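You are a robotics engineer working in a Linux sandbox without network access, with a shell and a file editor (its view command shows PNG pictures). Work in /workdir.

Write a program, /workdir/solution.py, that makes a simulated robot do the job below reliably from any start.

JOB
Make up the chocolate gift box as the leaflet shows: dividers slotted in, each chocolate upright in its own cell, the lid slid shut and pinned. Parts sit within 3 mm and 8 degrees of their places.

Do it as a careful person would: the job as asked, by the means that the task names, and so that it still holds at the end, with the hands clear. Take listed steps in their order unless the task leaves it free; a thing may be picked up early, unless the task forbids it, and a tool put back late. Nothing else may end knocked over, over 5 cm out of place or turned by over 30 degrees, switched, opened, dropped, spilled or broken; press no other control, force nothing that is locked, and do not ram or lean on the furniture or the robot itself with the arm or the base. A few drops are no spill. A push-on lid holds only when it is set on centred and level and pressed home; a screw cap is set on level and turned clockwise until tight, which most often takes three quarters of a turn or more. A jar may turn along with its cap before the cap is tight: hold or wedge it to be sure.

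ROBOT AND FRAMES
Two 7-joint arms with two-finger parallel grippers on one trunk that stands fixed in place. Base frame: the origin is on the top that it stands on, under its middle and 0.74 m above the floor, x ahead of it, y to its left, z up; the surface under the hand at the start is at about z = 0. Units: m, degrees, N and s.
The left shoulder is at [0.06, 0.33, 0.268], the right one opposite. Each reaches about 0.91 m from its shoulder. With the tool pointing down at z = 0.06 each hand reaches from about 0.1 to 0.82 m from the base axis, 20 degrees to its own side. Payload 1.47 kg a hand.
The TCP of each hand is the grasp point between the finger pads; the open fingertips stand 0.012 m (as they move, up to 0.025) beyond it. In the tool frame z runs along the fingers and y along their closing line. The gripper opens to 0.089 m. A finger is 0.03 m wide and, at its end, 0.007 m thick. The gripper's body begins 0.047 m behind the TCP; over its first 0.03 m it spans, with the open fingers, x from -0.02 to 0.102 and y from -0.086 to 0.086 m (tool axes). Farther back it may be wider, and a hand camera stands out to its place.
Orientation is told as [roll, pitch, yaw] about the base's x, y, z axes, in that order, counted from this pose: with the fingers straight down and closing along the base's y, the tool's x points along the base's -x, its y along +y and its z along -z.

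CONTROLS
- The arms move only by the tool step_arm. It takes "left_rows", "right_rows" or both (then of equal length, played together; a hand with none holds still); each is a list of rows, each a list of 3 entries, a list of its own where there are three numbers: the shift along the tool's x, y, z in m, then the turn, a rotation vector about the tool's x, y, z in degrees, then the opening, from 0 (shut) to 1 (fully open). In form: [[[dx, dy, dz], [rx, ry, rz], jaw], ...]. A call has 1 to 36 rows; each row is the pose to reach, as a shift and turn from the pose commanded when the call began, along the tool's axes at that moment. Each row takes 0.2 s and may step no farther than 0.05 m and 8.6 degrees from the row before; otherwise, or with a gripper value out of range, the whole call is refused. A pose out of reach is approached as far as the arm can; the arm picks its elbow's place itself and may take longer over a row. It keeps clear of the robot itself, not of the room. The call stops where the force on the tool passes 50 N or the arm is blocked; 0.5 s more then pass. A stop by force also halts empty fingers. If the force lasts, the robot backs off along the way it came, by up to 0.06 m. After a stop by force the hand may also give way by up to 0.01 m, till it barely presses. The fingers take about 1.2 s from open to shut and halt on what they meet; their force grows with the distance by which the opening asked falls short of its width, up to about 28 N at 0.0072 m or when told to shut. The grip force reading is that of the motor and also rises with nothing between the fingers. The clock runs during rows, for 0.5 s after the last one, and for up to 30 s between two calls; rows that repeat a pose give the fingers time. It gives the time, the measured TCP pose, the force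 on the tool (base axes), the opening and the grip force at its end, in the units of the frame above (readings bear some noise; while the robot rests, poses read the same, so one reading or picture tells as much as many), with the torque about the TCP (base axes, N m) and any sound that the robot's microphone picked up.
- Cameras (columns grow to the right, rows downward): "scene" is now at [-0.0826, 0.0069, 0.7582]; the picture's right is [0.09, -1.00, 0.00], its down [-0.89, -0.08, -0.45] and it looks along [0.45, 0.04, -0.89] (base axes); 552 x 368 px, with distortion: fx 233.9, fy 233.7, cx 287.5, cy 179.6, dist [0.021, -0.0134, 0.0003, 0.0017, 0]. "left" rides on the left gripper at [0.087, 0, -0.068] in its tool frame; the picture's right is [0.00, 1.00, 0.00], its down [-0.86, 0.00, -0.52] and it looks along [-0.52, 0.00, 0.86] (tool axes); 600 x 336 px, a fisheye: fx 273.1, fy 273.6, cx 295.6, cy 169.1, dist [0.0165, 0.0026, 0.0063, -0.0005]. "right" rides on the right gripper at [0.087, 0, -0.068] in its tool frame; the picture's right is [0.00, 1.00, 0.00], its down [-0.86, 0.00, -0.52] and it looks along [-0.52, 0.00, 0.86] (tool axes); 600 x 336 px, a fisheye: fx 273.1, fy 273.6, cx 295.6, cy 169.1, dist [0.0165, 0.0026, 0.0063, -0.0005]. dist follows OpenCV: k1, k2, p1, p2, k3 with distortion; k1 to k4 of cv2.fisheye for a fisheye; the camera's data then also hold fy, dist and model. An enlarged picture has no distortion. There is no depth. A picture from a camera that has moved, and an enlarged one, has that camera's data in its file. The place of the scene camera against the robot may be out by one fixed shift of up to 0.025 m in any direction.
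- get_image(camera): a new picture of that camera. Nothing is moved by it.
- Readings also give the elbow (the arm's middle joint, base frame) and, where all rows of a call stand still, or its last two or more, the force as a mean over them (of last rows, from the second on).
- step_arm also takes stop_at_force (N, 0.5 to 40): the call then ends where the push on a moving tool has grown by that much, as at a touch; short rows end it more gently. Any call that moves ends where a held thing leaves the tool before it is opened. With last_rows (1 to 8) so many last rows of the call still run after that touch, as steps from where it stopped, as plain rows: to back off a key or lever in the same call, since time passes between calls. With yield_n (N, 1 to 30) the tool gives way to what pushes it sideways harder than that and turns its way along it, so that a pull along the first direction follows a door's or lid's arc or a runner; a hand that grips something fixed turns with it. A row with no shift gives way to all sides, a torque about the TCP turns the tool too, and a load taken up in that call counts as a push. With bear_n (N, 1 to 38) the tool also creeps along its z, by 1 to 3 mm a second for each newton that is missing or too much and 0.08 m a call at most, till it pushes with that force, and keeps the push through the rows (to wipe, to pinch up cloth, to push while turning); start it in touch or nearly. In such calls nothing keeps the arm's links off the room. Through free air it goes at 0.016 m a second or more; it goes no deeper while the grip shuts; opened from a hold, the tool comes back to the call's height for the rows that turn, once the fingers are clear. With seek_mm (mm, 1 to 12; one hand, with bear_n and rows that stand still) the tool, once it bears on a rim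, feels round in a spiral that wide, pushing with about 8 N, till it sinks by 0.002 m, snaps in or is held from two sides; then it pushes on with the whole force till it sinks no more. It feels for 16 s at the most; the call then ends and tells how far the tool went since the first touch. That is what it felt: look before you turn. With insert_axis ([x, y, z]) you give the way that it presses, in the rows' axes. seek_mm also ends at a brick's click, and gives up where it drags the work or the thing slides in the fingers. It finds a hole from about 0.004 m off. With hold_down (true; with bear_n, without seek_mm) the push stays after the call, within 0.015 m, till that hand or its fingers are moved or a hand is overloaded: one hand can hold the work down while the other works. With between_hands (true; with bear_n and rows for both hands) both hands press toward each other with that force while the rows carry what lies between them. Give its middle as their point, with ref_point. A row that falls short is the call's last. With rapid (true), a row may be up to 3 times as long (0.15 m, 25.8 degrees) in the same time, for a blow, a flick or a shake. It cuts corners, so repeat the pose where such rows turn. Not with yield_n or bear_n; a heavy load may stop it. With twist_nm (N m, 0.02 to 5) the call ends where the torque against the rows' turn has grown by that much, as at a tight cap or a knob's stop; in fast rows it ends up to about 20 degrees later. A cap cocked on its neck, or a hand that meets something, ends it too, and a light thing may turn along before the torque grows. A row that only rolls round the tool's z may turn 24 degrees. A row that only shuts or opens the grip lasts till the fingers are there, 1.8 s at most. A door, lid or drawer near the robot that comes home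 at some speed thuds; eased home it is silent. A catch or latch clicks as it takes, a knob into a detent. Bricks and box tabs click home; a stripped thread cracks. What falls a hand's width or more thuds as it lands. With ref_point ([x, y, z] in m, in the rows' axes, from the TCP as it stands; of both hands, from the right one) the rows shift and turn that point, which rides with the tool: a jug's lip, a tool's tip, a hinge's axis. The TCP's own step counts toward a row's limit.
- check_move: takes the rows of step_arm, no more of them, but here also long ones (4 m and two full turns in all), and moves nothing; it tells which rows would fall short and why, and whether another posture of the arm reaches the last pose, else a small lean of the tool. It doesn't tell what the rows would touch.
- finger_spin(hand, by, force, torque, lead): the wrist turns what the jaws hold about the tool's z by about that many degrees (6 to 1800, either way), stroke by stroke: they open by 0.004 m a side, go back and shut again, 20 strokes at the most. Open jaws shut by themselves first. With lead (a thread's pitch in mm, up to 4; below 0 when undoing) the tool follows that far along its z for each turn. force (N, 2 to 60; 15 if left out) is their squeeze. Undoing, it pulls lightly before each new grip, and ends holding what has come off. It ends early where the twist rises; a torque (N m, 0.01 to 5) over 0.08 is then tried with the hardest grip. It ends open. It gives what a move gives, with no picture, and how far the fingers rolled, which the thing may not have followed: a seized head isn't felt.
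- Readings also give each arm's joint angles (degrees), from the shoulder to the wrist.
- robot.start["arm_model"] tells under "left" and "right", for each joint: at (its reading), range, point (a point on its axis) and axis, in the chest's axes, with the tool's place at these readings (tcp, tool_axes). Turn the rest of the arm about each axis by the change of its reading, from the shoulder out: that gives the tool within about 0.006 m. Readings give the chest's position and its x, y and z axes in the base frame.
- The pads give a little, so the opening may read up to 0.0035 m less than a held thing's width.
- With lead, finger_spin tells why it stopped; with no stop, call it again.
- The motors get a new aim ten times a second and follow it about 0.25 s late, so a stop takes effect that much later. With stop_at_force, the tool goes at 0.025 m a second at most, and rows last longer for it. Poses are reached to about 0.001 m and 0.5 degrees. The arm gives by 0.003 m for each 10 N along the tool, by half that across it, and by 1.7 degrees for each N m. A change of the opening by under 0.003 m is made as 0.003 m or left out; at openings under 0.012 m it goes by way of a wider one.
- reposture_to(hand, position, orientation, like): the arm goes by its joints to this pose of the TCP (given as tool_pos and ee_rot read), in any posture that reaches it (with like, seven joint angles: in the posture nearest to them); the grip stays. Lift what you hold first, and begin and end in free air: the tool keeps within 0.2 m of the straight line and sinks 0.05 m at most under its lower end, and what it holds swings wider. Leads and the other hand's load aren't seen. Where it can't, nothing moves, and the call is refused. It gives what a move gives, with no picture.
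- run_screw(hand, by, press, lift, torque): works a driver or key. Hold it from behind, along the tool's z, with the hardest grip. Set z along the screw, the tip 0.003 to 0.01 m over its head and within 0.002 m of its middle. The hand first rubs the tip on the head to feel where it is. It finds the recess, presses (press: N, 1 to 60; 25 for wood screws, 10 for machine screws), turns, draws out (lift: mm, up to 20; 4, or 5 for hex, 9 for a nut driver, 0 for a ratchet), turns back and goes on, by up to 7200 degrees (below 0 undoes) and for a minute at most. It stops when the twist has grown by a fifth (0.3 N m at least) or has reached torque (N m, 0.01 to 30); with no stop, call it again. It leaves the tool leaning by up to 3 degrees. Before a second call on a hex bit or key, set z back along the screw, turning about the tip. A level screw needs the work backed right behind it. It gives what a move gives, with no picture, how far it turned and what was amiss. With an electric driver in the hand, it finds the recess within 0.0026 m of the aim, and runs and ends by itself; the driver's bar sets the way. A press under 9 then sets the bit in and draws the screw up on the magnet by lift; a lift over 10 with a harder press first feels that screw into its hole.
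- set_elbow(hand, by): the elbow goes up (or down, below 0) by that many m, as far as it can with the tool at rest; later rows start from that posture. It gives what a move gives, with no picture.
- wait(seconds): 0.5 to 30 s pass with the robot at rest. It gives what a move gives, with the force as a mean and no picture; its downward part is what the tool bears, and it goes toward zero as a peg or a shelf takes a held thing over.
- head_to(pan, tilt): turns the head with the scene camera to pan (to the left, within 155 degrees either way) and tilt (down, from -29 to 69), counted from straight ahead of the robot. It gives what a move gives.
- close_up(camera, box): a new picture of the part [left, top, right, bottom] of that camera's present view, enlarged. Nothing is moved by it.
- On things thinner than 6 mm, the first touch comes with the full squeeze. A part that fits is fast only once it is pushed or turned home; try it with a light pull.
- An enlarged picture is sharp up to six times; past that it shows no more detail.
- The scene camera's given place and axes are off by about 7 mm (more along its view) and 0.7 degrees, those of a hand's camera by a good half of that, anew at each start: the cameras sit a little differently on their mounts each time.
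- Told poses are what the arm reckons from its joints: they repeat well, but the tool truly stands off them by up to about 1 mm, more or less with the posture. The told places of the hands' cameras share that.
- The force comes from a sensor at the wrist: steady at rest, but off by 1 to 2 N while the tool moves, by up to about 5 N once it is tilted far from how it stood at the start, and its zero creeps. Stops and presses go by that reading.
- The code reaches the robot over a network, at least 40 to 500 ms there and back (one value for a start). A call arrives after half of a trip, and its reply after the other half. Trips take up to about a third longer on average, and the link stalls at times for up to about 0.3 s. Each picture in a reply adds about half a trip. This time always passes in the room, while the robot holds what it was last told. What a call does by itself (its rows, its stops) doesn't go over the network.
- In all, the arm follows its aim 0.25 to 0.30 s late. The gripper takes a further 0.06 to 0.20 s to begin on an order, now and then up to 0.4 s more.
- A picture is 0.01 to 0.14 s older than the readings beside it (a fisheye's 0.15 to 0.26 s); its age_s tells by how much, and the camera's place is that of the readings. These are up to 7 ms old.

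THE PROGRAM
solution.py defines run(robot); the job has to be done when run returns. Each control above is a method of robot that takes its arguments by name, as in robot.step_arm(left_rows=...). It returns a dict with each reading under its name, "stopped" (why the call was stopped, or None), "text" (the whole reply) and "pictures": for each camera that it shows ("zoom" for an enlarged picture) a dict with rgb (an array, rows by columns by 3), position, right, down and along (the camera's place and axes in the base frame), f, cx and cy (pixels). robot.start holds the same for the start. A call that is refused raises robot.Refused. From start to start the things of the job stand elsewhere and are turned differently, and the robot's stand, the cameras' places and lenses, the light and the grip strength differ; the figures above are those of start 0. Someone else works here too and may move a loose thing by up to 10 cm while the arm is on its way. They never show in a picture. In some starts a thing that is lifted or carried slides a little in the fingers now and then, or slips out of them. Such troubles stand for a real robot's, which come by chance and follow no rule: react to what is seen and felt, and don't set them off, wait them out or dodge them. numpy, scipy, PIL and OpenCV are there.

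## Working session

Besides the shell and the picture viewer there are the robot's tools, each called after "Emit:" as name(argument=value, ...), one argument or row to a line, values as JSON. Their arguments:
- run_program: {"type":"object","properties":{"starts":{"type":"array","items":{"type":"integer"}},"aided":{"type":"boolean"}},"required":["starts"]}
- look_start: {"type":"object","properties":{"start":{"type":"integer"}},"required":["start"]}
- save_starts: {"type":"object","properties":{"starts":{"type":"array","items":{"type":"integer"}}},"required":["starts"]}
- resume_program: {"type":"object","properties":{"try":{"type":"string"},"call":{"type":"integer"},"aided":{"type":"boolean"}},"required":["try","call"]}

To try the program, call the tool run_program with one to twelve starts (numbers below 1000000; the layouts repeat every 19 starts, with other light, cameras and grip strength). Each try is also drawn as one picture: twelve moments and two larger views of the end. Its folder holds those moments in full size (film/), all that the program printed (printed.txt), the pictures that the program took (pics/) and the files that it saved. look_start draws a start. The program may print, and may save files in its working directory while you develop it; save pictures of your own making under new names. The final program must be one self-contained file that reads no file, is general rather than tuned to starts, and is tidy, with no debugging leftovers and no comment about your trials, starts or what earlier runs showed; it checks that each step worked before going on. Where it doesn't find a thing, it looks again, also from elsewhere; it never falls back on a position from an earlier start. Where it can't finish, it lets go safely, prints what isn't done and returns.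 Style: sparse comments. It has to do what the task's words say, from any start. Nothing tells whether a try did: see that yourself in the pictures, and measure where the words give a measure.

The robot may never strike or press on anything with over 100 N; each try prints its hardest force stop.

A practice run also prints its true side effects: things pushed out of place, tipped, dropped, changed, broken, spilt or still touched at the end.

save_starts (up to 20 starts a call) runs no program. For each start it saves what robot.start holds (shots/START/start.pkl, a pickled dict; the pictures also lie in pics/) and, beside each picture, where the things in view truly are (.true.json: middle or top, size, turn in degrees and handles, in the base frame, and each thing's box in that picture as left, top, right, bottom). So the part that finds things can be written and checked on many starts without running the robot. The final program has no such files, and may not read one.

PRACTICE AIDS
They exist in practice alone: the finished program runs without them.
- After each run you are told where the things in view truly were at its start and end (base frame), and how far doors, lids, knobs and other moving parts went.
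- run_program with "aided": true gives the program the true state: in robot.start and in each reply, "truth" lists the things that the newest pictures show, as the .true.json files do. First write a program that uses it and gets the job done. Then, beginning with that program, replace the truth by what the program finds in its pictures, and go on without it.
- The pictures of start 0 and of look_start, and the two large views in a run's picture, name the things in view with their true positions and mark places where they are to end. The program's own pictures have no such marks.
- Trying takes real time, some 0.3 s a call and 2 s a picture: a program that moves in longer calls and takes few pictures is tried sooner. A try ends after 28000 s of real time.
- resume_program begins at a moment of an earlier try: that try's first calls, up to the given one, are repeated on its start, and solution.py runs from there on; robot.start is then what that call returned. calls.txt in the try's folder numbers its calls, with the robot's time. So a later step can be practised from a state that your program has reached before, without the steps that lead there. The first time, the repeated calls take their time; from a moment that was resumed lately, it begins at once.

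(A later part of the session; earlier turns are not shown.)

```bash
cd /workdir && cat src/10_head.py src/15_shapes.py src/17_things.py src/20_arm.py
```

```text
"""Makes up the chocolate gift box: dividers, nine chocolates, sliding lid and lock pin.

Lengths are in metres and angles in degrees; a pose is a 4 x 4 matrix.
"""
import contextlib
import functools
import itertools
import math

import cv2
import numpy as np
from scipy import ndimage
from scipy.optimize import least_squares
from scipy.spatial.transform import Rotation

MM = 0.001
X, Y, Z = np.eye(3)


class Setback(Exception):
    """A step did not work; it may be tried again."""


class NoWay(Setback):
    """A hand cannot get to where it is wanted."""


# ---------------------------------------------------------------- geometry

def unit(v):
    v = np.asarray(v, float)
    return v / np.maximum(np.linalg.norm(v, axis=-1, keepdims=True), 1e-12)


def norm(v):
    return np.linalg.norm(v, axis=-1)


def wrap(angle, period=360):
    return (angle + period / 2) % period - period / 2


def heading(v):
    return np.degrees(np.arctan2(v[..., 1], v[..., 0]))


def toward(angle):
    return np.array([math.cos(math.radians(angle)), math.sin(math.radians(angle)), 0.0])


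def angle_between(a, b):
    return math.degrees(math.acos(np.clip(unit(a) @ unit(b), -1, 1)))


def rot(vector):
    return Rotation.from_rotvec(vector, degrees=True).as_matrix()


def rotvec(matrix):
    return Rotation.from_matrix(matrix).as_rotvec(degrees=True)


def upright_along(axis):
    """Axes whose z is the given one."""
    return rot(angle_between(Z, axis) * toward(heading(axis) + 90))


def pose(position=(0, 0, 0), axes=None):
    T = np.eye(4)
    T[:3, 3] = position
    if axes is not None:
        T[:3, :3] = axes
    return T


def flat_pose(x, y, yaw, z=0.0):
    return pose((x, y, z), rot(yaw * Z))


def inv(T):
    return pose(-T[:3, :3].T @ T[:3, 3], T[:3, :3].T)


def apply(T, points):
    return np.asarray(points) @ T[:3, :3].T + T[:3, 3]


def shifted(T, by):
    return pose(by) @ T


def turned(T, vector, about):
    return pose(about) @ pose(axes=rot(vector)) @ pose(-np.asarray(about)) @ T


def nudged(T, delta):
    """T moved by a shift and a rotation vector, both in its own axes."""
    return T @ pose(delta[:3], rot(delta[3:6]))


def offset(A, B):
    D = inv(A) @ B
    return np.r_[D[:3, 3], rotvec(D[:3, :3])]


def between(A, B, step=0.04, turn=8.0):
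    """Poses on the straight way from A (left out) to B."""
    d = offset(A, B)
    n = max(1, math.ceil(norm(d[:3]) / step), math.ceil(norm(d[3:]) / turn))
    return [nudged(A, d * (k + 1) / n) for k in range(n)]


def tool_axes(yaw, lean=0.0):
    """Fingers down, the camera on the side opposite to heading yaw; a positive lean raises the camera."""
    return rot(yaw * Z) @ rot(lean * Y) @ np.diag([-1.0, 1.0, -1.0])


def best_of(pairs):
    return max(pairs, key=lambda pair: pair[1])


def grid(xs=(0,), ys=(0,), zs=(0,)):
    """All points with these coordinates, given in mm."""
    return np.array(list(itertools.product(xs, ys, zs))) * MM


def block(xs, ys, zs):
    """An axis-parallel block as its low and high corner, from ranges in mm."""
    return np.array([sorted(xs), sorted(ys), sorted(zs)], float).T * MM
# ---------------------------------------------------------------- shapes

def blocked(points, eye, blocks):
    """Which of the points are hidden from the eye by one of the blocks."""
    sight = (eye - points)[:, None]
    sight = np.where(abs(sight) < 1e-9, 1e-9, sight)
    a = (blocks[:, 0] + 0.15 * MM - points[:, None]) / sight
    b = (blocks[:, 1] - 0.15 * MM - points[:, None]) / sight
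    enter, leave = np.minimum(a, b).max(2), np.maximum(a, b).min(2)
    return ((leave > np.maximum(enter, 0)) & (enter < 1)).any(1)


class Solid:
    """A shape made of blocks, with points and directions along its edges."""

    def __init__(self, blocks, spacing=2.5 * MM):
        self.blocks = np.array(blocks)
        self.hulls = [np.array(list(itertools.product(*part.T))) for part in self.blocks]
        points, directions = [], []
        for part, hull in zip(self.blocks, self.hulls):
            for along, u, v in ((X, Y, Z), (Y, Z, X), (Z, X, Y)):
                length = (part[1] - part[0]) @ along
                count = max(3, round(length / np.sum(spacing * along)))
                run = np.outer((np.arange(count) + 0.5) / count * length, along)
                edge = (hull[hull @ along == part[0] @ along][:, None] + run).reshape(-1, 3)
                around = edge[:, None, None] + 0.05 * MM * np.array([u + v, u - v, v - u, -u - v])[:, None]
                filled = ((around > self.blocks[:, 0]) & (around < self.blocks[:, 1])).all(3).any(2)
                points.append(edge[filled.sum(1) % 2 == 1])
                directions.append(np.tile(along, (len(points[-1]), 1)))
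        self.points, self.directions = np.concatenate(points), np.concatenate(directions)

    def edges(self, eye):
        """Points and directions on the edges that the eye sees."""
        seen = ~blocked(self.points, eye, self.blocks)
        return self.points[seen], self.directions[seen]


class Lathe:
    """A shape that is round about its z axis, from pairs of height and radius in mm."""

    def __init__(self, *profile):
        self.z, self.r = np.array(profile).T * MM
        circle = rot(np.arange(0, 360, 12)[:, None] * Z) @ X
        self.rings = self.r[:, None, None] * circle + self.z[:, None, None] * Z
        self.points = self.rings.reshape(-1, 3)
        self.hulls = np.split(self.points, len(circle) * (1 + np.flatnonzero(np.diff(self.z) == 0)))
        self.blocks = np.array([(hull.min(0), hull.max(0)) for hull in self.hulls]) * (0.85, 0.85, 1)
        self.radius = self.r.max()

    def extent(self, cosine):
        """How far the shape reaches in directions at this cosine to its axis."""
        cosine = np.clip(cosine, -1, 1)[..., None]
        return (self.z * cosine + self.r * np.sqrt(1 - cosine ** 2)).max(-1)

    def edges(self, eye):
        """Points and directions on the outline, and on the rim of a flat end that faces the eye."""
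        camera = inv(pose(eye, upright_along(-eye)))

        def flat(points):
            local = apply(camera, points)
            return np.float32(local[:, :2] / local[:, 2:] * norm(eye) / MM)

        outlines = [hull[cv2.convexHull(flat(hull), returnPoints=False)[:, 0]] for hull in self.hulls]
        rims = [self.rings[k] for k, sign in ((0, -1), (-1, 1)) if self.r[k] > 8 * MM and sign * unit(eye - self.z[k] * Z)[2] > 0.2]
        points, directions = [], []
        for loop in outlines + rims:
            sides = np.roll(loop, -1, 0) - loop
            run = np.r_[0, np.cumsum(norm(flat(loop + sides) - flat(loop)))]
            part, k = np.modf(np.interp(np.arange(0, run[-1] - 0.1, 1.2), run, np.arange(len(run))))
            k = k.astype(int)
            along = loop[k] + part[:, None] * sides[k]
            covers = [flat(other) for other in outlines if other is not loop and len(outlines) > 1]
            free = [all(cv2.pointPolygonTest(cover, p, False) < 0 for cover in covers) for p in flat(along)]
            points.append(along[free])
            directions.append(unit(sides[k][free]))
        return np.concatenate(points), np.concatenate(directions)


def box_shape():
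    blocks = [block((-80, 80), (-75.5, 75.5), (0, 5.1)),
              block((-80, -73.2), (-75.5, 75.5), (41.6, 45.8)), block((-80, -76.5), (-75.5, 75.5), (36.9, 41.6))]
    for s in (-1, 1):
        blocks += [block((-80, 80), (s * 68.05, s * 75.5), (5.1, 36.9)),
                   block((s * 72.5, s * 80), (-68.05, 68.05), (5.1, 36.9)),
                   block((-76.5, 68), (s * 71.2, s * 75.5), (36.9, 41.6)),
                   block((68, 80), (s * 72.3, s * 75.5), (36.9, 41.6)),
                   block((-73.2, 68), (s * 68.65, s * 75.5), (41.6, 45.8))]
        blocks += [block(xs, (s * 64.55, s * 68.05), (5.1, 36.9)) for xs in ((-72.5, -25.5), (-21.5, 21.5), (25.5, 72.5))]
        blocks += [block((s * 69.05, s * 72.5), ys, (5.1, 36.9)) for ys in ((-64.55, -24), (-20, 20), (24, 64.55))]
    return Solid(blocks)


class Board(Solid):
    """A divider with chamfered corners; its two notches open upward (up = 1) or downward (-1)."""

    def __init__(self, half, notch, up):
        self.half, self.notches_on_top = half * MM, [notch * MM] * (up > 0)
        top = 9.85
        spans = ((-half, -notch - 2.1), (2.1 - notch, notch - 2.1), (notch + 2.1, half))
        super().__init__([block((-half, half), (-1.5, 1.5), (0, -up * top))] + [block(xs, (-1.5, 1.5), (0, up * top)) for xs in spans])
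        end = [(half - 1, -top), (half, 1 - top), (half, top - 1), (half - 1, top), (notch + 3.1, top), (notch + 2.1, top - 1),
               (notch + 2.1, -0.6), (notch - 2.1, -0.6), (notch - 2.1, top - 1), (notch - 3.1, top)]
        corners = np.array([(s * x, 0, up * z) for s in (1, -1) for x, z in end[::s]])[::up] * MM
        sides = np.roll(corners, -1, 0) - corners
        faces = np.cross(Y, unit(sides))
        marks = []
        for corner, side, face, face_before in zip(corners, sides, faces, np.roll(faces, 1, 0)):
            marks += [(corner + y * Y, Y, face, face_before) for y in np.linspace(-0.8, 0.8, 5) * MM]
            marks += [(corner + run * unit(side) + s * 1.5 * MM * Y, unit(side), face, s * Y)
                      for s in (-1, 1) for run in np.arange(2 * MM, norm(side), 4 * MM)]
        self.marks = np.array(marks).swapaxes(0, 1)

    def edges(self, eye):
        points, directions, *faces = self.marks
        seen = (np.array(faces) * unit(eye - points)).sum(2).max(0) > 0
        seen &= ~blocked(points + 1.5 * MM * unit(eye - points), eye, self.blocks)
        return points[seen], directions[seen]


def fingertip(gap):
    """How far the fingertips stand beyond the TCP at this opening."""
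    return math.sqrt(0.055 ** 2 - (gap / 2 - 0.0089) ** 2) - 0.03


def hand_blocks(gap):
    tip, g = fingertip(gap) / MM, gap / MM
    blocks = [block((-24, 24), (-46, 46), (-44, -77)), block((-34, 34), (-46, 46), (-77, -150)),
              block((-50, -30), (-18, 18), (-75, -110)), block((72, 103), (-14, 14), (-57, -92))]
    for s in (-1, 1):
        blocks += [block((-15, 15), (s * g / 2, s * (g / 2 + 7)), (tip, tip - 42)),
                   block((-9, 9), (s * (g / 2 + 7), s * (g / 2 + 14)), (tip - 7.5, tip - 42)),
                   block((-14, 14), (s * g / 2, s * (g / 2 + 30)), (tip - 42, tip - 56)),
                   block((-9, 9), (s * 20, s * (49 + 0.38 * g)), (tip - 56, -77))]
    return np.array(blocks)


@functools.cache
def hand_points(gap):
    """Points on the outside of the fingers, and of the rest of the hand."""
    blocks = hand_blocks(gap)
    slim = blocks[:, 1, 2] > 0
    return Solid(blocks[slim], 7 * MM).points, Solid(blocks[~slim], 20 * MM).points[::2]
# ---------------------------------------------------------------- the things

# Hue, saturation and lightness, once the table has been made its usual blue.
COLOURS = {
    "table": ((-180, -90), (0.06, 9), (-9, 9)),
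    "glass": ((-150, -131), (0.06, 9), (-9, 9)),
    "pale": ((-180, 180), (0, 0.075), (-0.45, 9)),
    "cream": ((35, 110), (0.065, 0.2), (-0.4, 9)),
    "red": ((-25, 14), (0.3, 9), (-9, 9)),
    "bark": ((-90, 60), (0.03, 0.35), (-9, -0.6)),
    "brown": ((14, 45), (0.12, 0.7), (-9, -0.1)),
    "wood": ((28, 57), (0.2, 0.75), (-9, 9)),
    "tan": ((55, 88), (0.16, 0.5), (-9, 9)),
    "gold": ((63, 90), (0.5, 9), (-9, 9)),
    "green": ((90, 135), (0.22, 9), (-9, 9)),
}


class Kind:
    """A kind of thing. Its looks from above, at height z, are patches of colour that stand out from their rims."""

    def __init__(self, name, shape, z, *patches):
        self.name, self.shape, self.z, self.patches = name, shape, z * MM, patches
        self.colours = patches[0][0] if patches else None


class Thing:
    def __init__(self, kind, T):
        self.kind, self.shape, self.T = kind, kind.shape, T

    @property
    def middle(self):
        return apply(self.T, (self.shape.points.min(0) + self.shape.points.max(0)) / 2)

    @property
    def tilt(self):
        return angle_between(self.T[:3, 2], Z)


def patch(colours, xs, ys, rim=0, weight=1.0, band=999):
    return colours, block(xs, ys, (0, 0))[:, :2], rim * MM, weight, band * MM


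# A chocolate's origin is this far above its foot, the pin's is in its head.
WAIST = 12 * MM


def chocolate(name, colours, *profile):
    return Kind(name, Lathe(*(np.array(profile) - (WAIST / MM, 0))), 16, patch(colours, (-12, 12), (-12, 12), 14))


def plain(name, colours, x, y, z):
    return Kind(name, Solid([block((-x, x), (-y, y), (0, z))]), z, patch(colours, (-x, x), (-y, y), 10))


# The box's x points to the side where the lid goes in, its y to the back row.
FLOOR, LEDGE, PIN_X = 5.1 * MM, 36.9 * MM, 74.3 * MM
BOX = Kind("box", box_shape(), 44, patch("wood", (-80, 80), (-75.5, 75.5), 10, band=7))
BAR = Kind("lid's bar", Solid([block((68.75, 79.85), (-70.8, 70.8), (3, 18))]), 15)
LID = Kind("lid", Solid([*BAR.shape.blocks, block((-75.5, 79.85), (-71, 71), (0, 3))]), 15,
           patch("wood", (68.75, 79.85), (-71, 71), 8), patch("glass", (-75, 65), (-71, 71), 20, 0.3))
LONG = Kind("long divider", Board(71.95, 23.5, 1), 3, patch("tan", (-72, 72), (-10, 10), 6))
SHORT = Kind("short divider", Board(67.45, 22, -1), 3, patch("tan", (-67.5, 67.5), (-10, 10), 6))
PIN = Kind("pin", Lathe((-41, 0.6), (-36.8, 2.35), (-12.7, 2.35), (-12.7, 4.9), (-6.7, 4.9), (-6.7, 8.8), (1.2, 9),
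                        (4.6, 7.6), (6.8, 5.2)), 12, patch("red", (-7, 7), (-7, 7), 7))
TOADSTOOL = chocolate("toadstool", "red", (0, 13.5), (1, 14), (13.4, 13.9), (19.1, 12.7), (24.7, 8.8), (27, 2.8))
MOSS = chocolate("moss", "green", (0, 10.2), (4.9, 13.8), (15.3, 14.1), (21.9, 11.6), (26, 4.5))
SNOWDROP = chocolate("snowdrop", "cream", (0, 14.1), (12.1, 14.1), (20.2, 9), (28, 1))
ACORN = chocolate("acorn", "gold brown bark", (0, 9.8), (3.5, 14.1), (12.2, 14.5), (20.4, 11.5), (25.8, 6.6), (29, 1.1))
STUMP = chocolate("stump", "bark brown wood tan", (0, 14.6), (23.5, 12.9), (24, 12.4))
DIVIDERS = LONG, SHORT
SMALL = PIN, TOADSTOOL, MOSS, SNOWDROP, ACORN, STUMP
RACK = plain("rack", "tan", 45, 81, 15.6)
RACK_FULL = plain("rack with dividers", "tan", 76, 81, 29)
SLAB = plain("slab", "pale", 85, 85, 12)
HOLDER = Kind("pin holder", Lathe((0, 24), (34, 24)), 32, patch("tan", (-20, 20), (-20, 20), 14))
LEAFLET = Kind("leaflet", Solid([block((0.64 * z, 195), (-212, 212), (z, z + 10)) for z in range(0, 260, 10)], 1.0), 0,
               patch("pale cream", (0, 20), (-210, 210)), patch("table", (-20, 0), (-210, 210)),
               patch("table", (0, 20), (215, 240), weight=0.4), patch("table", (0, 20), (-215, -240), weight=0.4))
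MAST = Kind("mast", Solid([block((-60, 81), (-30, 30), (62, 112)), block((-120, 25), (-25, 25), (0, 900))], 1.0), 0)
MAST_FOOT = Kind("mast foot", Lathe((0, 56), (62, 56)), 0)
ARM_BASE = Kind("arm base", Lathe((0, 57), (340, 57)), 0)
ARM_FOOT = Kind("arm foot", Lathe((0, 64), (12, 64)), 0)
KEEP_OUT = Kind("zone round an arm's base", Lathe((0, 80), (200, 80)), 0)

# How far above its foot the fingertips hold a chocolate.
HOLDS = {TOADSTOOL: 9.5 * MM, MOSS: 9.5 * MM, SNOWDROP: 8.5 * MM, ACORN: 6.5 * MM, STUMP: 12 * MM}
DIVIDER_Z = FLOOR + 9.8 * MM
ROWS = {1: (TOADSTOOL, STUMP, SNOWDROP), 0: (SNOWDROP, ACORN, MOSS), -1: (MOSS, TOADSTOOL, STUMP)}
# The leaflet's steps: each part, and its place in the box's frame.
STEPS = [(LONG, flat_pose(0, y, 0, DIVIDER_Z)) for y in (0.022, -0.022)]
STEPS += [(SHORT, flat_pose(x, 0, 90, DIVIDER_Z)) for x in (-0.0235, 0.0235)]
STEPS += [(ROWS[j][i + 1], pose((0.047 * i, 0.044 * j, FLOOR + WAIST))) for j in ROWS for i in (-1, 1, 0)]
STEPS += [(LID, pose((0, 0, LEDGE))), (PIN, pose((PIN_X, 0, LEDGE + 30.7 * MM)))]
# ---------------------------------------------------------------- arms

FULL_OPENING = 0.0888
# Balls that cover an arm, from the shoulder to the camera.
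BALL_RADII = np.array([60, 60, 55, 52, 60, 65, 65, 48, 45, 50, 50, 45, 42, 40, 50, 70, 40, 25]) * MM
WHOLE_ARM, UPPER_ARM, FOREARM, LOWER_ARM = slice(0, 18), slice(0, 4), slice(4, 9), slice(4, 14)
WRIST_AND_HAND, CAMERA = slice(9, 18), slice(17, 18)


def tool_pose(reply, side):
    axes = Rotation.from_euler("xyz", reply[f"{side}_ee_rot"], degrees=True).as_matrix() @ tool_axes(0)
    return pose(reply[f"{side}_tool_pos"], axes)


def camera_pose(picture):
    axes = np.array([picture[name] for name in ("right", "down", "along")]).T
    return pose(picture["position"], rot(rotvec(axes)))


class Chain:
    """Kinematics of one arm, for many postures at once."""

    def __init__(self, start, side):
        model = start["arm_model"][side]
        chest = pose(start["chest position"], np.array(start["chest axes"]).T)
        self.at = np.array(model["at"])
        self.low, self.high = np.array(model["range"]).T
        self.points = apply(chest, model["point"])
        self.axes = unit(np.array(model["axis"]) @ chest[:3, :3].T)
        self.tool = chest @ pose(model["tcp"], rot(rotvec(np.array(model["tool_axes"]).T)))
        self.camera = inv(tool_pose(start, side)) @ camera_pose(start["pictures"][side])
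        self.shoulder = self.points[0]
        self.sense = np.sign(self.axes[0, 2])

    def forward(self, q):
        """Tool poses, and a point and the axis of each joint."""
        q = np.atleast_2d(q)
        T = np.tile(np.eye(4), (len(q), 1, 1))
        points, axes = [], []
        for point, axis, angle in zip(self.points, self.axes, (q - self.at).T):
            points.append(T[:, :3, :3] @ point + T[:, :3, 3])
            axes.append(T[:, :3, :3] @ axis)
            joint = np.tile(np.eye(4), (len(q), 1, 1))
            joint[:, :3, :3] = rot(angle[:, None] * axis)
            joint[:, :3, 3] = point - joint[:, :3, :3] @ point
            T = T @ joint
        return T @ self.tool, np.stack(points, 1), np.stack(axes, 1)

    def tool_at(self, q):
        return self.forward(q)[0][0]

    def solve(self, goals, q, hold_swivel=False, rounds=8):
        """Postures near q for the goal poses, and whether they reach them."""
        goals = np.reshape(goals, (-1, 4, 4))
        q = np.array(np.broadcast_to(q, (len(goals), 7)), float)
        for k in range(rounds + 1):
            T, points, axes = self.forward(q)
            turn = np.radians(rotvec(goals[:, :3, :3] @ T[:, :3, :3].transpose(0, 2, 1)))
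            miss = np.c_[goals[:, :3, 3] - T[:, :3, 3], 0.3 * turn]
            if k == rounds or abs(miss).max() < 2e-5:
                break
            J = np.concatenate([np.cross(axes, T[:, None, :3, 3] - points), 0.3 * axes], 2)
            if hold_swivel:
                J[:, 2] = 0
            step = J @ np.linalg.solve(J.transpose(0, 2, 1) @ J + 1e-4 * np.eye(6), miss[..., None])
            step = np.degrees(step[..., 0])
            q += step / np.maximum(1, abs(step).max(1, keepdims=True) / 25)
        return q, norm(miss) < 0.5 * MM

    def posture(self, goals, swivel=0.0):
        """Elbow-up postures for the goal poses, with the third joint at swivel."""
        goals = np.reshape(goals, (-1, 4, 4))
        q = np.tile([0, 0, 0, 120, 0, 60, 0.0], (len(goals), 1))
        q[:, 2] = self.sense * np.asarray(swivel)
        q[:, 0] = self.sense * heading(goals[:, :3, 3] - 0.2 * goals[:, :3, 2] - self.shoulder) - q[:, 2]
        twist = Rotation.from_matrix(self.forward(q)[0][:, :3, :3].transpose(0, 2, 1) @ goals[:, :3, :3]).as_quat()
        q[:, 6] = self.sense * np.degrees(2 * np.arctan2(twist[:, 2], twist[:, 3]))
        q, reached = self.solve(goals, q, hold_swivel=True, rounds=20)
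        q[:, 4::2] = wrap(q[:, 4::2])
        return q, reached

    def balls(self, q):
        """Tool poses, and the middles of the balls that cover the arm."""
        T, points, axes = self.forward(q)
        shoulder, elbow, wrist = points[:, 1], points[:, 3], points[:, 4]
        _, side, up, out, fore, cuff, _ = self.sense * axes.swapaxes(0, 1)
        upper = [shoulder, shoulder + 0.06 * side, shoulder + 0.06 * side + 0.1 * up, shoulder + 0.19 * up]
        lower = [elbow, elbow - 0.1 * out, elbow - 0.1 * out + 0.07 * fore, wrist - 0.18 * fore,
                 wrist - 0.08 * fore - 0.05 * cuff, wrist - 0.05 * cuff, wrist]
        hand = [T[:, :3, 3] - back * T[:, :3, 2] for back in (0.245, 0.2, 0.155, 0.11, 0.06, 0.005)]
        return T, np.stack([*upper, *lower, *hand, T[:, :3, 3] + T[:, :3, :3] @ self.camera[:3, 3]], 1)

    def looking_at(self, target, distance, side, slant):
        """The tool pose at which the camera sees the target from a heading, at a slant from the vertical."""
        camera = pose(axes=tool_axes(side + 180, angle_between(self.camera[:3, 2], Z) - slant)) @ self.camera
        camera[:3, 3] = target - distance * camera[:3, 2]
        return camera @ inv(self.camera)

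    def slack(self, q):
        """Degrees to the nearest joint limit; the elbow may fold nearly all the way."""
        return np.minimum(q - self.low, (self.high - q) * (1, 1, 1, 4, 1, 1, 1)).min(-1)


class Hand:
    """One arm with its gripper and camera."""

    def __init__(self, robot, side):
        self.robot, self.side = robot, side
        self.chain = Chain(robot.start, side)
        # How far the camera and the joints truly stand from their told places.
        self.mount, self.offsets = np.eye(4), np.zeros(7)
        self.calibrated, self.table_tint = False, None
        # What the hand holds, in the tool's frame, and the tool's pose when it took it.
        self.load, self.taken_at = None, None
        self.read(robot.start)
        self.aim = self.T
        self.gap = self.opening
        self.trail = []

    def error(self, q):
        """What turns a told pose into the true one in this posture."""
        told, true = self.chain.forward([q, q + self.offsets])[0]
        return true @ inv(told)

    def read(self, reply):
        def value(name):
            return np.array(reply[f"{self.side}_{name}"], float)

        self.q = value("joint angles")
        self.T = self.error(self.q) @ tool_pose(reply, self.side)
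        self.force, self.moment = value("wrist_force"), value("moment")
        self.opening, self.squeeze = float(value("opening")), float(value("grasp_force"))
        self.stopped = reply["stopped"] or ("out of reach" if f"{self.side} hand out of reach" in reply["text"] else None)
        if self.load and ("left the tool" in (self.stopped or "") or self.opening < self.gap + 0.7 * MM):
            name, self.load, self.aim = self.load.kind.name, None, self.T
            raise Setback(f"the {name} slipped out of the fingers")

    def rows(self, path):
        jaw = float(np.clip(self.gap / FULL_OPENING, 0, 1))
        return {f"{self.side}_rows": [[*offset(self.aim, T).reshape(2, 3).tolist(), jaw] for T in path]}

    def can_reach(self, goal):
        return "fall short" not in self.robot.check_move(**self.rows(between(self.aim, goal, 0.02)))["text"]

    def move(self, *goals, step=0.04, turn=8.0, dwell=0, **options):
        """Straight moves through the goal poses; returns why they stopped, or None."""
        path = [self.aim]
        for goal in goals:
            path += between(path[-1], goal, step, turn)
        path = path[1:] + path[-1:] * dwell
        for first in range(0, len(path), 36):
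            part = path[first:first + 36]
            self.read(self.robot.step_arm(**self.rows(part), **options))
            gave_way = "bear_n" in options or "yield_n" in options
            self.aim = self.T if self.stopped or gave_way else part[-1]
            if self.stopped:
                break
        return self.stopped

    def jaws(self, gap, dwell=1):
        self.gap = gap
        self.move(dwell=dwell)

    def rest(self, seconds=0.5):
        self.read(self.robot.wait(seconds=seconds))

    def swing(self, goal, q, splits=3):
        """A move by the joints to the goal pose, in posture q; a long one that is refused is made in halves."""
        told = inv(self.error(q)) @ goal
        angles = Rotation.from_matrix(told[:3, :3] @ tool_axes(0).T).as_euler("xyz", degrees=True)
        try:
            self.read(self.robot.reposture_to(hand=self.side, position=told[:3, 3].tolist(),
                                              orientation=angles.tolist(), like=q.tolist()))
        except self.robot.Refused:
            if not splits or abs(q - self.q).max() < 25:
                raise
            halfway = (self.q + q) / 2
            self.swing(self.chain.tool_at(halfway), halfway, splits - 1)
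            self.swing(goal, q, splits - 1)
        self.aim = self.T if self.stopped else goal
        if self.stopped:
            raise Setback(f"the {self.side} arm was stopped on its way")

    def picture(self, direction=Z, spread=35.0):
        """An enlarged picture of all within spread degrees of a direction in the camera's axes."""
        lens = self.robot.start["pictures"][self.side]
        height, width = np.shape(lens["rgb"])[:2]
        middle = np.array([lens["cx"], lens["cy"]]) + lens["f"] * math.radians(angle_between(direction, Z)) * unit(direction[:2])
        half = np.array([max(50, lens["f"] * math.radians(spread)), 5])
        box = np.clip([middle - half, middle + half], 0, (width - 1, height - 1)).round().astype(int)
        return View(self, self.robot.close_up(camera=self.side, box=box.ravel().tolist())["pictures"]["zoom"])

    def picture_of(self, target, radius):
        direction = apply(inv(self.T @ self.chain.camera @ self.mount), target)
        return self.picture(direction, math.degrees(math.atan2(radius, norm(direction))))
```

```bash
cd /workdir && cat src/40_plan.py src/60_handle.py
```

```text
# ---------------------------------------------------------------- moving about

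ALL_ROUND = unit([v for v in itertools.product((-1, 0, 1), (-1, 0, 1), (-1, 0)) if any(v)])
TUCKED = np.array([0, -35, 0, 132, 0, 83, 0.0])


class Room:
    """What is known to stand where, as a map of heights with a cell for each mm."""

    CORNER, CELLS = np.array([-0.6, -1.3]), (1700, 2600)

    def __init__(self, hands):
        bases = [pose(hand.chain.shoulder * (1, 1, 0)) for hand in hands]
        self.fixtures = [Thing(MAST, pose()), Thing(MAST_FOOT, pose(-0.01 * X))]
        self.fixtures += [Thing(kind, base) for base in bases for kind in (ARM_BASE, ARM_FOOT)]
        self.zones = [Thing(KEEP_OUT, base) for base in bases]
        self.things = []
        self.low, self.high = np.array([-0.06, -1.0]), np.array([0.95, 1.0])
        self.maps = {}

    def all(self, *kinds):
        return [thing for thing in self.things if thing.kind in kinds]

    def forget(self, things):
        gone = list(things)
        self.things = [thing for thing in self.things if thing not in gone]

    def cells(self, points):
        return np.clip(np.round((points[..., :2] - self.CORNER) / MM), 0, np.subtract(self.CELLS, 1)).astype(np.int32)

    def heights(self, margin, without):
        things = [thing for thing in self.zones + self.fixtures + self.things if thing not in without]
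        key = margin, self.low.tobytes(), self.high.tobytes(), *(thing.T.tobytes() for thing in things)
        if key not in self.maps:
            # Walls to the right of the table and behind it; what has not been seen may be tall.
            heights = np.full(self.CELLS, 0 if self.things else 270, np.int16)
            (_, right), (far, left) = self.cells(self.low), self.cells(self.high)
            heights[:, left + 30:] = 270
            heights[:, :right] = heights[far:] = 2000
            hulls = [apply(thing.T, hull) for thing in things for hull in thing.shape.hulls]
            for hull in sorted(hulls, key=lambda hull: hull[:, 2].max()):
                outline, top = cv2.convexHull(self.cells(hull)[:, ::-1].copy()), round(hull[:, 2].max() / MM)
                cv2.polylines(cv2.fillConvexPoly(heights, outline, top), [outline], True, top, max(1, round(2 * margin / MM)))
            self.maps = dict([*self.maps.items()][-7:] + [(key, heights)])
        return self.maps[key]

    def headroom(self, points, margin=0.0, without=()):
        """How far each point is above whatever stands within margin of it."""
        cells = self.cells(points)
        return points[..., 2] - self.heights(margin, without)[cells[..., 0], cells[..., 1]] * MM


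def carried(poses, points):
    """The points of the tool's frame at each of the tool poses."""
    return points @ poses[:, :3, :3].transpose(0, 2, 1) + poses[:, None, :3, 3]


def raised(poses, by):
    """Tool poses moved upward in the plane between the fingers."""
    poses = np.array(poses)
    across = poses[..., :3, 1]
    poses[..., :3, 3] += by * unit(Z - across[..., 2:] * across)
    return poses


class Mover:
    """Moves one arm at a time, clear of the room and of the other arm."""

    def __init__(self, robot):
        self.robot = robot
        self.hands = self.right, self.left = Hand(robot, "right"), Hand(robot, "left")
        self.room = Room(self.hands)

    def other(self, hand):
        return self.left if hand is self.right else self.right

    def hands_for(self, point):
        """Both hands, first the one that works more easily at this point."""
        def effort(hand):
            past_mast = norm(np.linspace(hand.chain.shoulder, point)[:, :2]).min() < min(0.13, norm(point[:2]) - 0.01)
            return abs(norm((point - hand.chain.shoulder)[:2]) - 0.35) + 0.15 * past_mast

        return sorted(self.hands, key=effort)

    def hand_clear(self, poses, gap, margin=12 * MM, above=12 * MM, without=()):
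        fingers, body = hand_points(round(gap, 3))
        clear = self.room.headroom(carried(poses, fingers), margin, without).min(1) > above
        clear[clear] = self.room.headroom(carried(poses[clear], body), max(margin, 6 * MM), without).min(1) > max(above, 5 * MM)
        return clear

    def arm_clear(self, hand, q, other_q, margin=15 * MM):
        T, balls = hand.chain.balls(q)
        skin = balls[:, LOWER_ARM, None] + (BALL_RADII[LOWER_ARM, None, None] + margin) * ALL_ROUND
        clear = self.room.headroom(skin).min((1, 2)) > 0
        others = self.other(hand).chain.balls(other_q)[1]
        for a, b, theirs in ((WHOLE_ARM, WHOLE_ARM, others), (WRIST_AND_HAND, UPPER_ARM, balls), (CAMERA, FOREARM, balls)):
            gaps = norm(balls[:, a, None] - theirs[:, None, b]) - BALL_RADII[a, None] - BALL_RADII[b]
            clear &= gaps.min((1, 2)) > margin + 20 * MM * (theirs is others)
        return clear

    def postures(self, hand, poses, other_q=None):
        """For each tool pose a posture with the arm clear, or NaN."""
        other_q = self.parking(self.other(hand)) if other_q is None else other_q
        postures = np.full((len(poses), 7), np.nan)
        for swivel in (0, 30, -30, 60, -60):
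            todo = np.flatnonzero(np.isnan(postures[:, 0]))
            if len(todo):
                q, good = hand.chain.posture(poses[todo], swivel)
                good &= (hand.chain.slack(q) > 8) & (abs(q[:, 5]) > 12) & (q[:, 3] > 35) & self.arm_clear(hand, q, other_q)
                postures[todo[good]] = q[good]
        return postures

    def parking(self, hand):
        """The folded posture that is turned farthest out of the way."""
        q = np.tile(TUCKED, (10, 1))
        q[:, 0] = np.arange(-80, 20, 10)
        balls = hand.chain.balls(q)[1][:, LOWER_ARM.start:]
        free = (balls[..., 1] - BALL_RADII[LOWER_ARM.start:]).min(1) > self.room.low[1] + 0.045
        return q[free.argmax() if free.any() else -1]

    def way_clear(self, hand, a, b):
        count = max(2, math.ceil(abs(b - a).max() / 2.5))
        q = a + np.linspace(0, 1, count + 1)[1:-1, None] * (b - a)
        T = hand.chain.forward(q)[0]
        clear = self.arm_clear(hand, q, self.other(hand).q, 7 * MM)
        clear[:3] = True
        start, end = hand.chain.forward([a, b])[0][:, :3, 3]
        clear &= norm(T[:, None, :3, 3] - np.linspace(start, end)).min(1) < 0.17
        clear &= T[:, 2, 3] > min(start[2], end[2]) - 0.04
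        clear &= self.hand_clear(T, hand.gap, 6 * MM, 8 * MM)
        if hand.load:
            clear &= self.room.headroom(carried(T @ hand.load.T, hand.load.shape.points), 6 * MM).min(1) > 8 * MM
        return clear.all()

    def route(self, hand, q, refused):
        """Postures by way of which the arm gets to q, or None."""
        def stages(q):
            lifted, reached = hand.chain.solve([shifted(hand.chain.tool_at(q), up * Z) for up in (0.06, 0.16)], q)
            tucked = np.r_[q[0] + q[2], TUCKED[1:6], q[6]]
            return [*lifted[reached & (hand.chain.slack(lifted) > 3)], tucked]

        back = hand.trail[-2:-4:-1] if refused else []
        out, into = stages(hand.q), stages(q)[::-1]
        stops = [stop for stop in (*back, *out, (out[-1] + into[0]) / 2, *into) if all(norm(stop - other) > 2 for other in refused)]
        stops = [hand.q, *stops, q]
        clear = functools.cache(lambda i, j: self.way_clear(hand, stops[i], stops[j]))
        for count in range(6):
            for via in itertools.combinations(range(1, len(stops) - 1), count):
                if all(clear(i, j) for i, j in itertools.pairwise((0, *via, len(stops) - 1))):
                    return [stops[k] for k in via] + [q]
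        return None

    def follow(self, hand, goal, q):
        """Takes the hand through free air to the goal; tells whether it got there."""
        refused = []
        while len(refused) < 5 and (route := self.route(hand, q, refused)):
            try:
                for stop in route:
                    hand.swing(goal if stop is q else hand.chain.tool_at(stop), stop)
                    hand.trail.append(stop)
                return norm(offset(goal, hand.T)[:3]) < 5 * MM
            except self.robot.Refused:
                if stop is q:
                    break
                refused.append(stop)
        return False

    def park(self, hand):
        q = self.parking(hand)
        if abs(hand.q - q)[[1, 3, 5]].max() > 8 or abs((hand.q - q)[[0, 2]].sum()) > 8:
            q[6] = np.clip(hand.q[6], -150, 150)
            self.follow(hand, hand.chain.tool_at(q), q)

    def way_out(self, poses, gap, least):
        """How far the hand has to rise from each pose to be in free air; infinite if that is too far."""
        rises = np.full(len(poses), np.inf)
        for rise in least * np.array([1, 1.8, 2.6]):
            todo = np.flatnonzero(np.isinf(rises))
            rises[todo[self.hand_clear(raised(poses[todo], rise), gap, 7 * MM, 9 * MM)]] = rise
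        return rises

    def reach(self, hand, poses, costs=0.0, above=0.0, gap=None):
        """Takes the hand to the cheapest and nearest of the poses, or that far above it; returns its number."""
        poses, costs, gap = np.array(poses), costs + np.zeros(len(poses)), hand.gap if gap is None else gap
        order = np.argsort(costs, kind="stable")[:np.isfinite(costs).sum()]
        other, failed = self.other(hand), []
        for batch in np.split(order, range(200, len(order), 200)):
            rises = self.way_out(poses[batch], gap, above)
            batch, rises = batch[np.isfinite(rises)], rises[np.isfinite(rises)]
            postures = self.postures(hand, poses[batch], other.q if other.load else None)
            efforts = costs[batch] + 50 * rises + (abs(postures - hand.q) * (1, 1, 1, 1, 1, 1, 0.5)).max(1) / 90 + abs(postures[:, 2]) / 60
            for k in np.argsort(efforts)[:np.isfinite(efforts).sum()]:
                if len(failed) > 15 or any(abs(postures[k] - other).max() < 12 for other in failed):
                    continue
                goal = poses[batch[k]]
                q, reached = hand.chain.solve(raised(goal, rises[k]), postures[k])
                if reached[0] and hand.chain.slack(q[0]) > 4:
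                    if not other.load:
                        self.park(other)
                    if gap != hand.gap:
                        hand.jaws(gap)
                    if self.follow(hand, raised(goal, rises[k]), q[0]) and (not above or hand.can_reach(goal)):
                        if rises[k] > above:
                            hand.move(raised(goal, above), step=0.005, stop_at_force=3)
                        return batch[k]
                    failed.append(postures[k])
        raise NoWay(f"the {hand.side} hand finds no free way")

    def look(self, hand, target, radius, distance, slants=(0,), cost=lambda eye, side: 0):
        """A picture of all within radius of the target, at one of the slants from the vertical."""
        poses, costs = [], []
        for (rank, slant), side, extra in itertools.product(enumerate(slants), range(0, 360, 15), (0, 0.05)):
            poses.append(hand.chain.looking_at(target, distance + extra, side, slant))
            costs.append(rank + 20 * extra + cost((poses[-1] @ hand.chain.camera)[:3, 3], side))
        self.reach(hand, poses, np.array(costs), gap=FULL_OPENING)
        hand.rest()
        return hand.picture_of(target, radius)
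# ---------------------------------------------------------------- handling things

HOVER = 0.05
HEADINGS = np.arange(0, 360, 20)
NEARLY = (2 * MM, 2 * MM, 1.5 * MM, 0.5, 0.5, 1)
PINCHED = (MM, 0.7 * MM, MM, 0.3, 0.5, 0.5)
STANDING = (2 * MM, 2 * MM, 0.1 * MM, 0.2, 0.05, 1)


def moved_with(T, old, new):
    return new @ inv(old) @ T


class Grips:
    """Tool poses in a thing's frame that have a point of it between the fingers: aside from their middle, at a depth from their tips."""

    def __init__(self, point, width, yaws, leans=(0,), asides=(0,), depths=(0,)):
        turns = np.array([pose(point, tool_axes(yaw, lean)) for yaw in yaws for lean in leans])
        slides = np.array([pose((-aside * MM, 0, depth * MM - fingertip(width))) for aside in asides for depth in depths])
        self.poses, self.width = (turns[:, None] @ slides).reshape(-1, 4, 4), width
        self.yaw, self.lean, self.aside, self.depth = np.array(list(itertools.product(yaws, leans, asides, depths)), float).T
        self.costs = np.zeros(len(self.poses))


def plain_grips(thing):
    """Grips from above on a round thing, whichever way it lies; first deep ones, then ever shallower."""
    for depth, width in itertools.product((5, 2, -1, -4, -7)[:3 if thing.kind is PIN else 5], 2 * thing.shape.radius + np.array([1, 5]) * MM):
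        grips = Grips((0, 0, 0), width, range(0, 360, 10), range(-30, 46, 15), (0, -5, 5, -9, 9, -12, 12), (depth,))
        grips.poses = inv(thing.T) @ pose(thing.T[:3, 3] if thing.kind is PIN else thing.middle) @ grips.poses
        points = abs(carried(np.linalg.inv(grips.poses), thing.shape.points))
        needed = 2 * np.where(points[..., 0] < 15 * MM, points[..., 1], 0).max(1)
        grips.costs = abs(grips.lean) / 30 + abs(grips.aside) / 5 + np.minimum(abs(needed - width) / MM, 8)
        grips.costs[abs(grips.poses[:, 2, 1]) > (0.8 if thing.kind is PIN else 1)] = np.inf
        yield grips


class Handler(Finder):
    """Takes things up and puts them down."""

    def refit(self, views, thing, spread=NEARLY, screens=(), reach=3 * MM, shifts=((0, 0, 0),), least=0.45):
        fits = [fit_edges(views, thing.shape, thing.T @ pose(shift), spread, reach, screens) for shift in shifts]
        T, share = max(fits, key=lambda fit: fit[1] - 10 * norm(offset(thing.T, fit[0])[:3]))
        note("refit", thing.kind.name, mm(inv(thing.T) @ T), round(share, 2))
        if share < least:
            raise Setback(f"the {thing.kind.name} is not where it should be")
        thing.T = T

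    def crowding(self, poses, gap, without=()):
        """A cost for how near the open hand comes to other things at these poses."""
        costs = np.full(len(poses), np.inf)
        free = np.flatnonzero((poses[:, 2, 2] < -0.4) & (abs(poses[:, 2, 1]) < 0.55))
        for margin, cost in ((1.5 * MM, 4), (4 * MM, 1.5), (9 * MM, 0)):
            free = free[self.hand_clear(poses[free], gap, margin, MM, without)]
            costs[free] = cost + 6 * abs(poses[free, 2, 1])
        return costs

    def approach(self, thing, grips, play, later=()):
        """Takes an open hand above the thing; returns the hand and the grip that it is to take.

        With that grip the hand can take the thing to a pose out of each of the later sets.
        """
        poses, gap = thing.T @ grips.poses, grips.width + play
        costs = grips.costs + self.crowding(poses, gap, [thing])

        def go(hand):
            usable = np.isfinite(costs)
            for places in later:
                goals = (np.reshape(places, (-1, 1, 4, 4)) @ grips.poses[usable]).reshape(-1, 4, 4)
                fine = (self.postures(hand, goals)[:, 3] < 177) & self.hand_clear(goals, gap, 8 * MM, 0, self.room.things)
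                usable[usable] = fine.reshape(len(places), -1).any(0)
            return hand, self.reach(hand, poses, np.where(usable, costs, np.inf), HOVER, gap)

        hand, k = self.with_either_hand(thing, go)
        hand.rest()
        note("approach", thing.kind.name, hand.side, *[v[k % len(v)] for v in (grips.yaw, grips.lean, grips.aside, grips.depth)], "cost %.1f" % costs[k])
        return hand, grips.poses[k]

    def lower(self, hand, goal, last=0.015, force=2.5):
        """Goes down to the goal, feeling its way over the last part; returns how much is left."""
        if hand.aim[2, 3] > goal[2, 3] + last + MM:
            hand.move(raised(goal, last), step=0.015)
        hand.move(goal, step=0.003, stop_at_force=force)
        return hand.T[2, 3] - goal[2, 3] if hand.stopped else 0.0

    def grasp(self, hand, thing, grip, width, squeeze):
        if self.lower(hand, thing.T @ grip, 0.03) > 1.5 * MM:
            raise Setback(f"the fingers met something beside the {thing.kind.name}")
        gap = hand.gap
        for more in (0, 4 * MM, 8 * MM):
            hand.jaws(max(0.0, width - squeeze - more), dwell=4)
            if hand.opening > hand.gap + 2 * MM:
                break
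        note("grasp", thing.kind.name, round(width, 4), hand.opening, hand.squeeze, hand.force)
        if not hand.gap + 1.2 * MM < hand.opening < width + 4 * MM:
            hand.jaws(gap, dwell=3)
            raise Setback(f"the fingers missed the {thing.kind.name}")
        hand.taken_at = hand.T
        hand.load = Thing(thing.kind, shifted(inv(grip), offset(hand.T, thing.T @ grip)[:3] * (1, 0, 1)))
        self.room.forget([thing])
        self.lift(hand)

    def lift(self, hand):
        rise = np.nan_to_num(self.way_out(hand.aim[None], hand.opening, HOVER)[0], posinf=HOVER)
        if hand.move(raised(hand.aim, 0.01), raised(hand.aim, rise), step=0.015):
            raise Setback(f"the {hand.side} hand was stopped as it rose")

    def let_go(self, hand, by):
        hand.load = None
        hand.jaws(hand.opening + by, dwell=3)
        self.lift(hand)

    def put_back(self, hand):
        self.reach(hand, [hand.taken_at], above=HOVER)
        self.lower(hand, hand.taken_at, 0.025)
        self.let_go(hand, 10 * MM)

    def hand_over(self, giver, grip):
        """Passes a divider to the other hand, which takes it by this grip; returns that hand."""
        taker, kind = self.other(giver), giver.load.kind
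        places = np.array([pose(point, rot(yaw * Z) @ rot(roll * X)) for point in grid((300, 360), (-150, 0, 150), (170, 220))
                           for yaw in range(0, 360, 20) for roll in range(0, 360, 45)])
        gives, takes = places @ inv(giver.load.T), places @ grip
        costs = -5 * norm(places[:, :2, 3] - self.box.T[:2, 3])
        for hand, poses in ((giver, gives), (taker, takes)):
            inward = -poses[:, 1, 2] * np.sign(hand.chain.shoulder[1])
            costs += np.where((inward > 0.5) & (poses[:, 2, 2] < 0.1), -10 * inward, np.inf)
            costs[np.isfinite(costs)] += np.nan_to_num(abs(self.postures(hand, poses[np.isfinite(costs)])[:, 2]) / 30, nan=np.inf)
        self.reach(giver, gives, costs)
        goal, back = giver.T @ giver.load.T @ grip, pose(-0.13 * Z)
        self.reach(taker, [goal @ back], gap=0.025)
        try:
            if taker.move(goal, step=0.005, stop_at_force=5):
                raise Setback("the hands cannot come together")
            taker.jaws(0, dwell=4)
            note("handover", taker.opening, taker.force, giver.opening, giver.force, mm(goal))
            if taker.opening < 1.2 * MM:
                raise Setback(f"the {taker.side} hand missed the {kind.name}")
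            giver.load, taker.load = None, Thing(kind, inv(grip))
            giver.jaws(0.04, dwell=3)
            giver.move(giver.aim @ back, step=0.02)
        finally:
            taker.move(goal @ back, step=0.02)
        return taker

    def push(self, hand, start, way, yaws, force):
        """Sets the shut fingers' tips at start and pushes along the way, till the force is reached."""
        poses = Grips(start, 0, yaws).poses
        goal = poses[self.reach(hand, poses, above=HOVER, gap=0)]
        if self.lower(hand, goal, 0.03) == 0 or way[2] < 0:
            hand.move(shifted(goal, way), step=0.002, stop_at_force=force)
        hand.move(shifted(hand.aim, -3 * MM * unit(way)))
        self.lift(hand)

    def free_spots(self, hand, radius):
        """Places on the bare table with room around them, where the hand works easily."""
        room = self.room
        spots = np.array([(x, y, MM) for x in np.arange(0.14, room.high[0] - 0.05, 0.02)
                          for y in np.arange(room.low[1] + 0.1, room.high[1] - 0.1, 0.02)])
        spots = spots[room.headroom(spots, radius) > 0]
        costs = abs(norm((spots - hand.chain.shoulder)[:, :2]) - 0.36) + 0.3 * norm(spots - self.box.middle)
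        costs += 0.1 * (room.headroom(spots, radius + 0.025) < 0) + 0.15 * (room.headroom(spots + 0.1 * Z, radius + 0.09) < 0)
        picks = []
        while len(picks) < 6 and np.isfinite(costs).any():
            picks.append(spots[costs.argmin()] * (1, 1, 0))
            costs[norm(spots - picks[-1]) < 0.06] = np.inf
        if not picks:
            raise NoWay("there is no free spot on the table")
        return picks

    def awkwardness(self, spot):
        """For a thing that lies at the spot with its top to each of the headings: how hard it is to take from that side."""
        poses = np.array([pose(spot + 0.03 * Z, tool_axes(side, 48)) for side in HEADINGS])
        easy = np.any([self.postures(hand, poses)[:, 3] < 172 for hand in self.hands], 0) & self.hand_clear(poses, 0.04, above=MM)
        return ndimage.convolve1d(1.0 - easy, (0.5, 1, 2, 1, 0.5), mode="wrap")

    def set_down(self, hand, tilt_cost=lambda tilt: 0):
        """Puts a thing on a free spot, at the tilt that costs least and so that it is easy to take again."""
        load, poses, costs = hand.load, [], []
        for lean in range(-40, 66, 5):
            held = Thing(load.kind, pose(axes=tool_axes(0, lean)) @ load.T)
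            foot = np.r_[held.middle[:2], apply(held.T, held.shape.points)[:, 2].min()]
            for drop in (0.3, 2, 4, 6, 9, 12):
                poses.append(pose(drop * MM * Z - foot, tool_axes(0, lean)))
                costs.append(tilt_cost(held.tilt) + drop / 3 + abs(lean) / 40 + 100 * abs(held.T[2, 0]) * (load.kind in DIVIDERS))
        spots = self.free_spots(hand, 0.08 if load.kind in DIVIDERS else 0.045)
        places = np.array([flat_pose(*spot[:2], yaw) for spot in spots for yaw in HEADINGS])
        poses = (places.reshape(-1, 1, 4, 4) @ poses).reshape(-1, 4, 4)
        costs = np.add.outer(np.arange(len(places)) / 60, costs).ravel() + self.crowding(poses, hand.opening + 12 * MM)
        tops = (poses[:, :3, :3] @ load.T[:3, 2]).reshape(len(spots), -1, 3)
        costs += np.concatenate([(abs(top[:, 2]) < 0.6) * np.interp(heading(top), HEADINGS, self.awkwardness(spot), period=360)
                                 for spot, top in zip(spots, tops)])
        goal = poses[self.reach(hand, poses, costs, HOVER)]
        self.lower(hand, goal, 0.03, 2)
        thing = Thing(load.kind, hand.T @ load.T)
        note("set down", mm(thing.T)[:3], "tilt %.0f" % thing.tilt, "drop %.1f" % (apply(thing.T, thing.shape.points)[:, 2].min() * 1e3))
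        self.let_go(hand, 12 * MM)
        self.room.things.append(thing)
        return thing

    def take_round(self, thing, choices):
        """Takes up a chocolate or the pin, by the first of the choices of grips that allows it; returns the hand."""
        for grips in choices:
            with contextlib.suppress(NoWay):
                hand, grip = self.approach(thing, grips, 9 * MM)
                break
        else:
            raise NoWay(f"there is no room for the fingers beside the {thing.kind.name}")
        seen = Thing(thing.kind, thing.T)
        self.refit([hand.picture_of(thing.middle, 0.04)], seen, (2 * MM, 2 * MM, 2 * MM, 1, 1, 0.01), self.screens(thing), least=0.4)
        sight = seen.T[:3, 3] - apply(hand.T, hand.chain.camera[:3, 3])
        change = seen.T[:3, 3] - thing.T[:3, 3]
        thing.T = shifted(thing.T, change - sight * change[2] / sight[2])
        check(thing)
        self.grasp(hand, thing, grip, min(grips.width, np.ptp(thing.shape.points @ grip[:3, 1])), (6 if thing.kind is PIN else 4.5) * MM)
        return hand

    def take_upright(self, thing, final_grips, other_grips, tilt_cost):
        """Takes up a round thing by one of its final grips, first setting it down anew for as long as none is possible."""
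        for _ in range(5):
            self.with_either_hand(thing, lambda hand: self.inspect(hand, thing))
            with contextlib.suppress(NoWay):
                return self.take_round(thing, final_grips(thing))
            thing = self.set_down(self.take_round(thing, other_grips(thing)), tilt_cost)
        raise Setback(f"the {thing.kind.name} cannot be taken upright")
```

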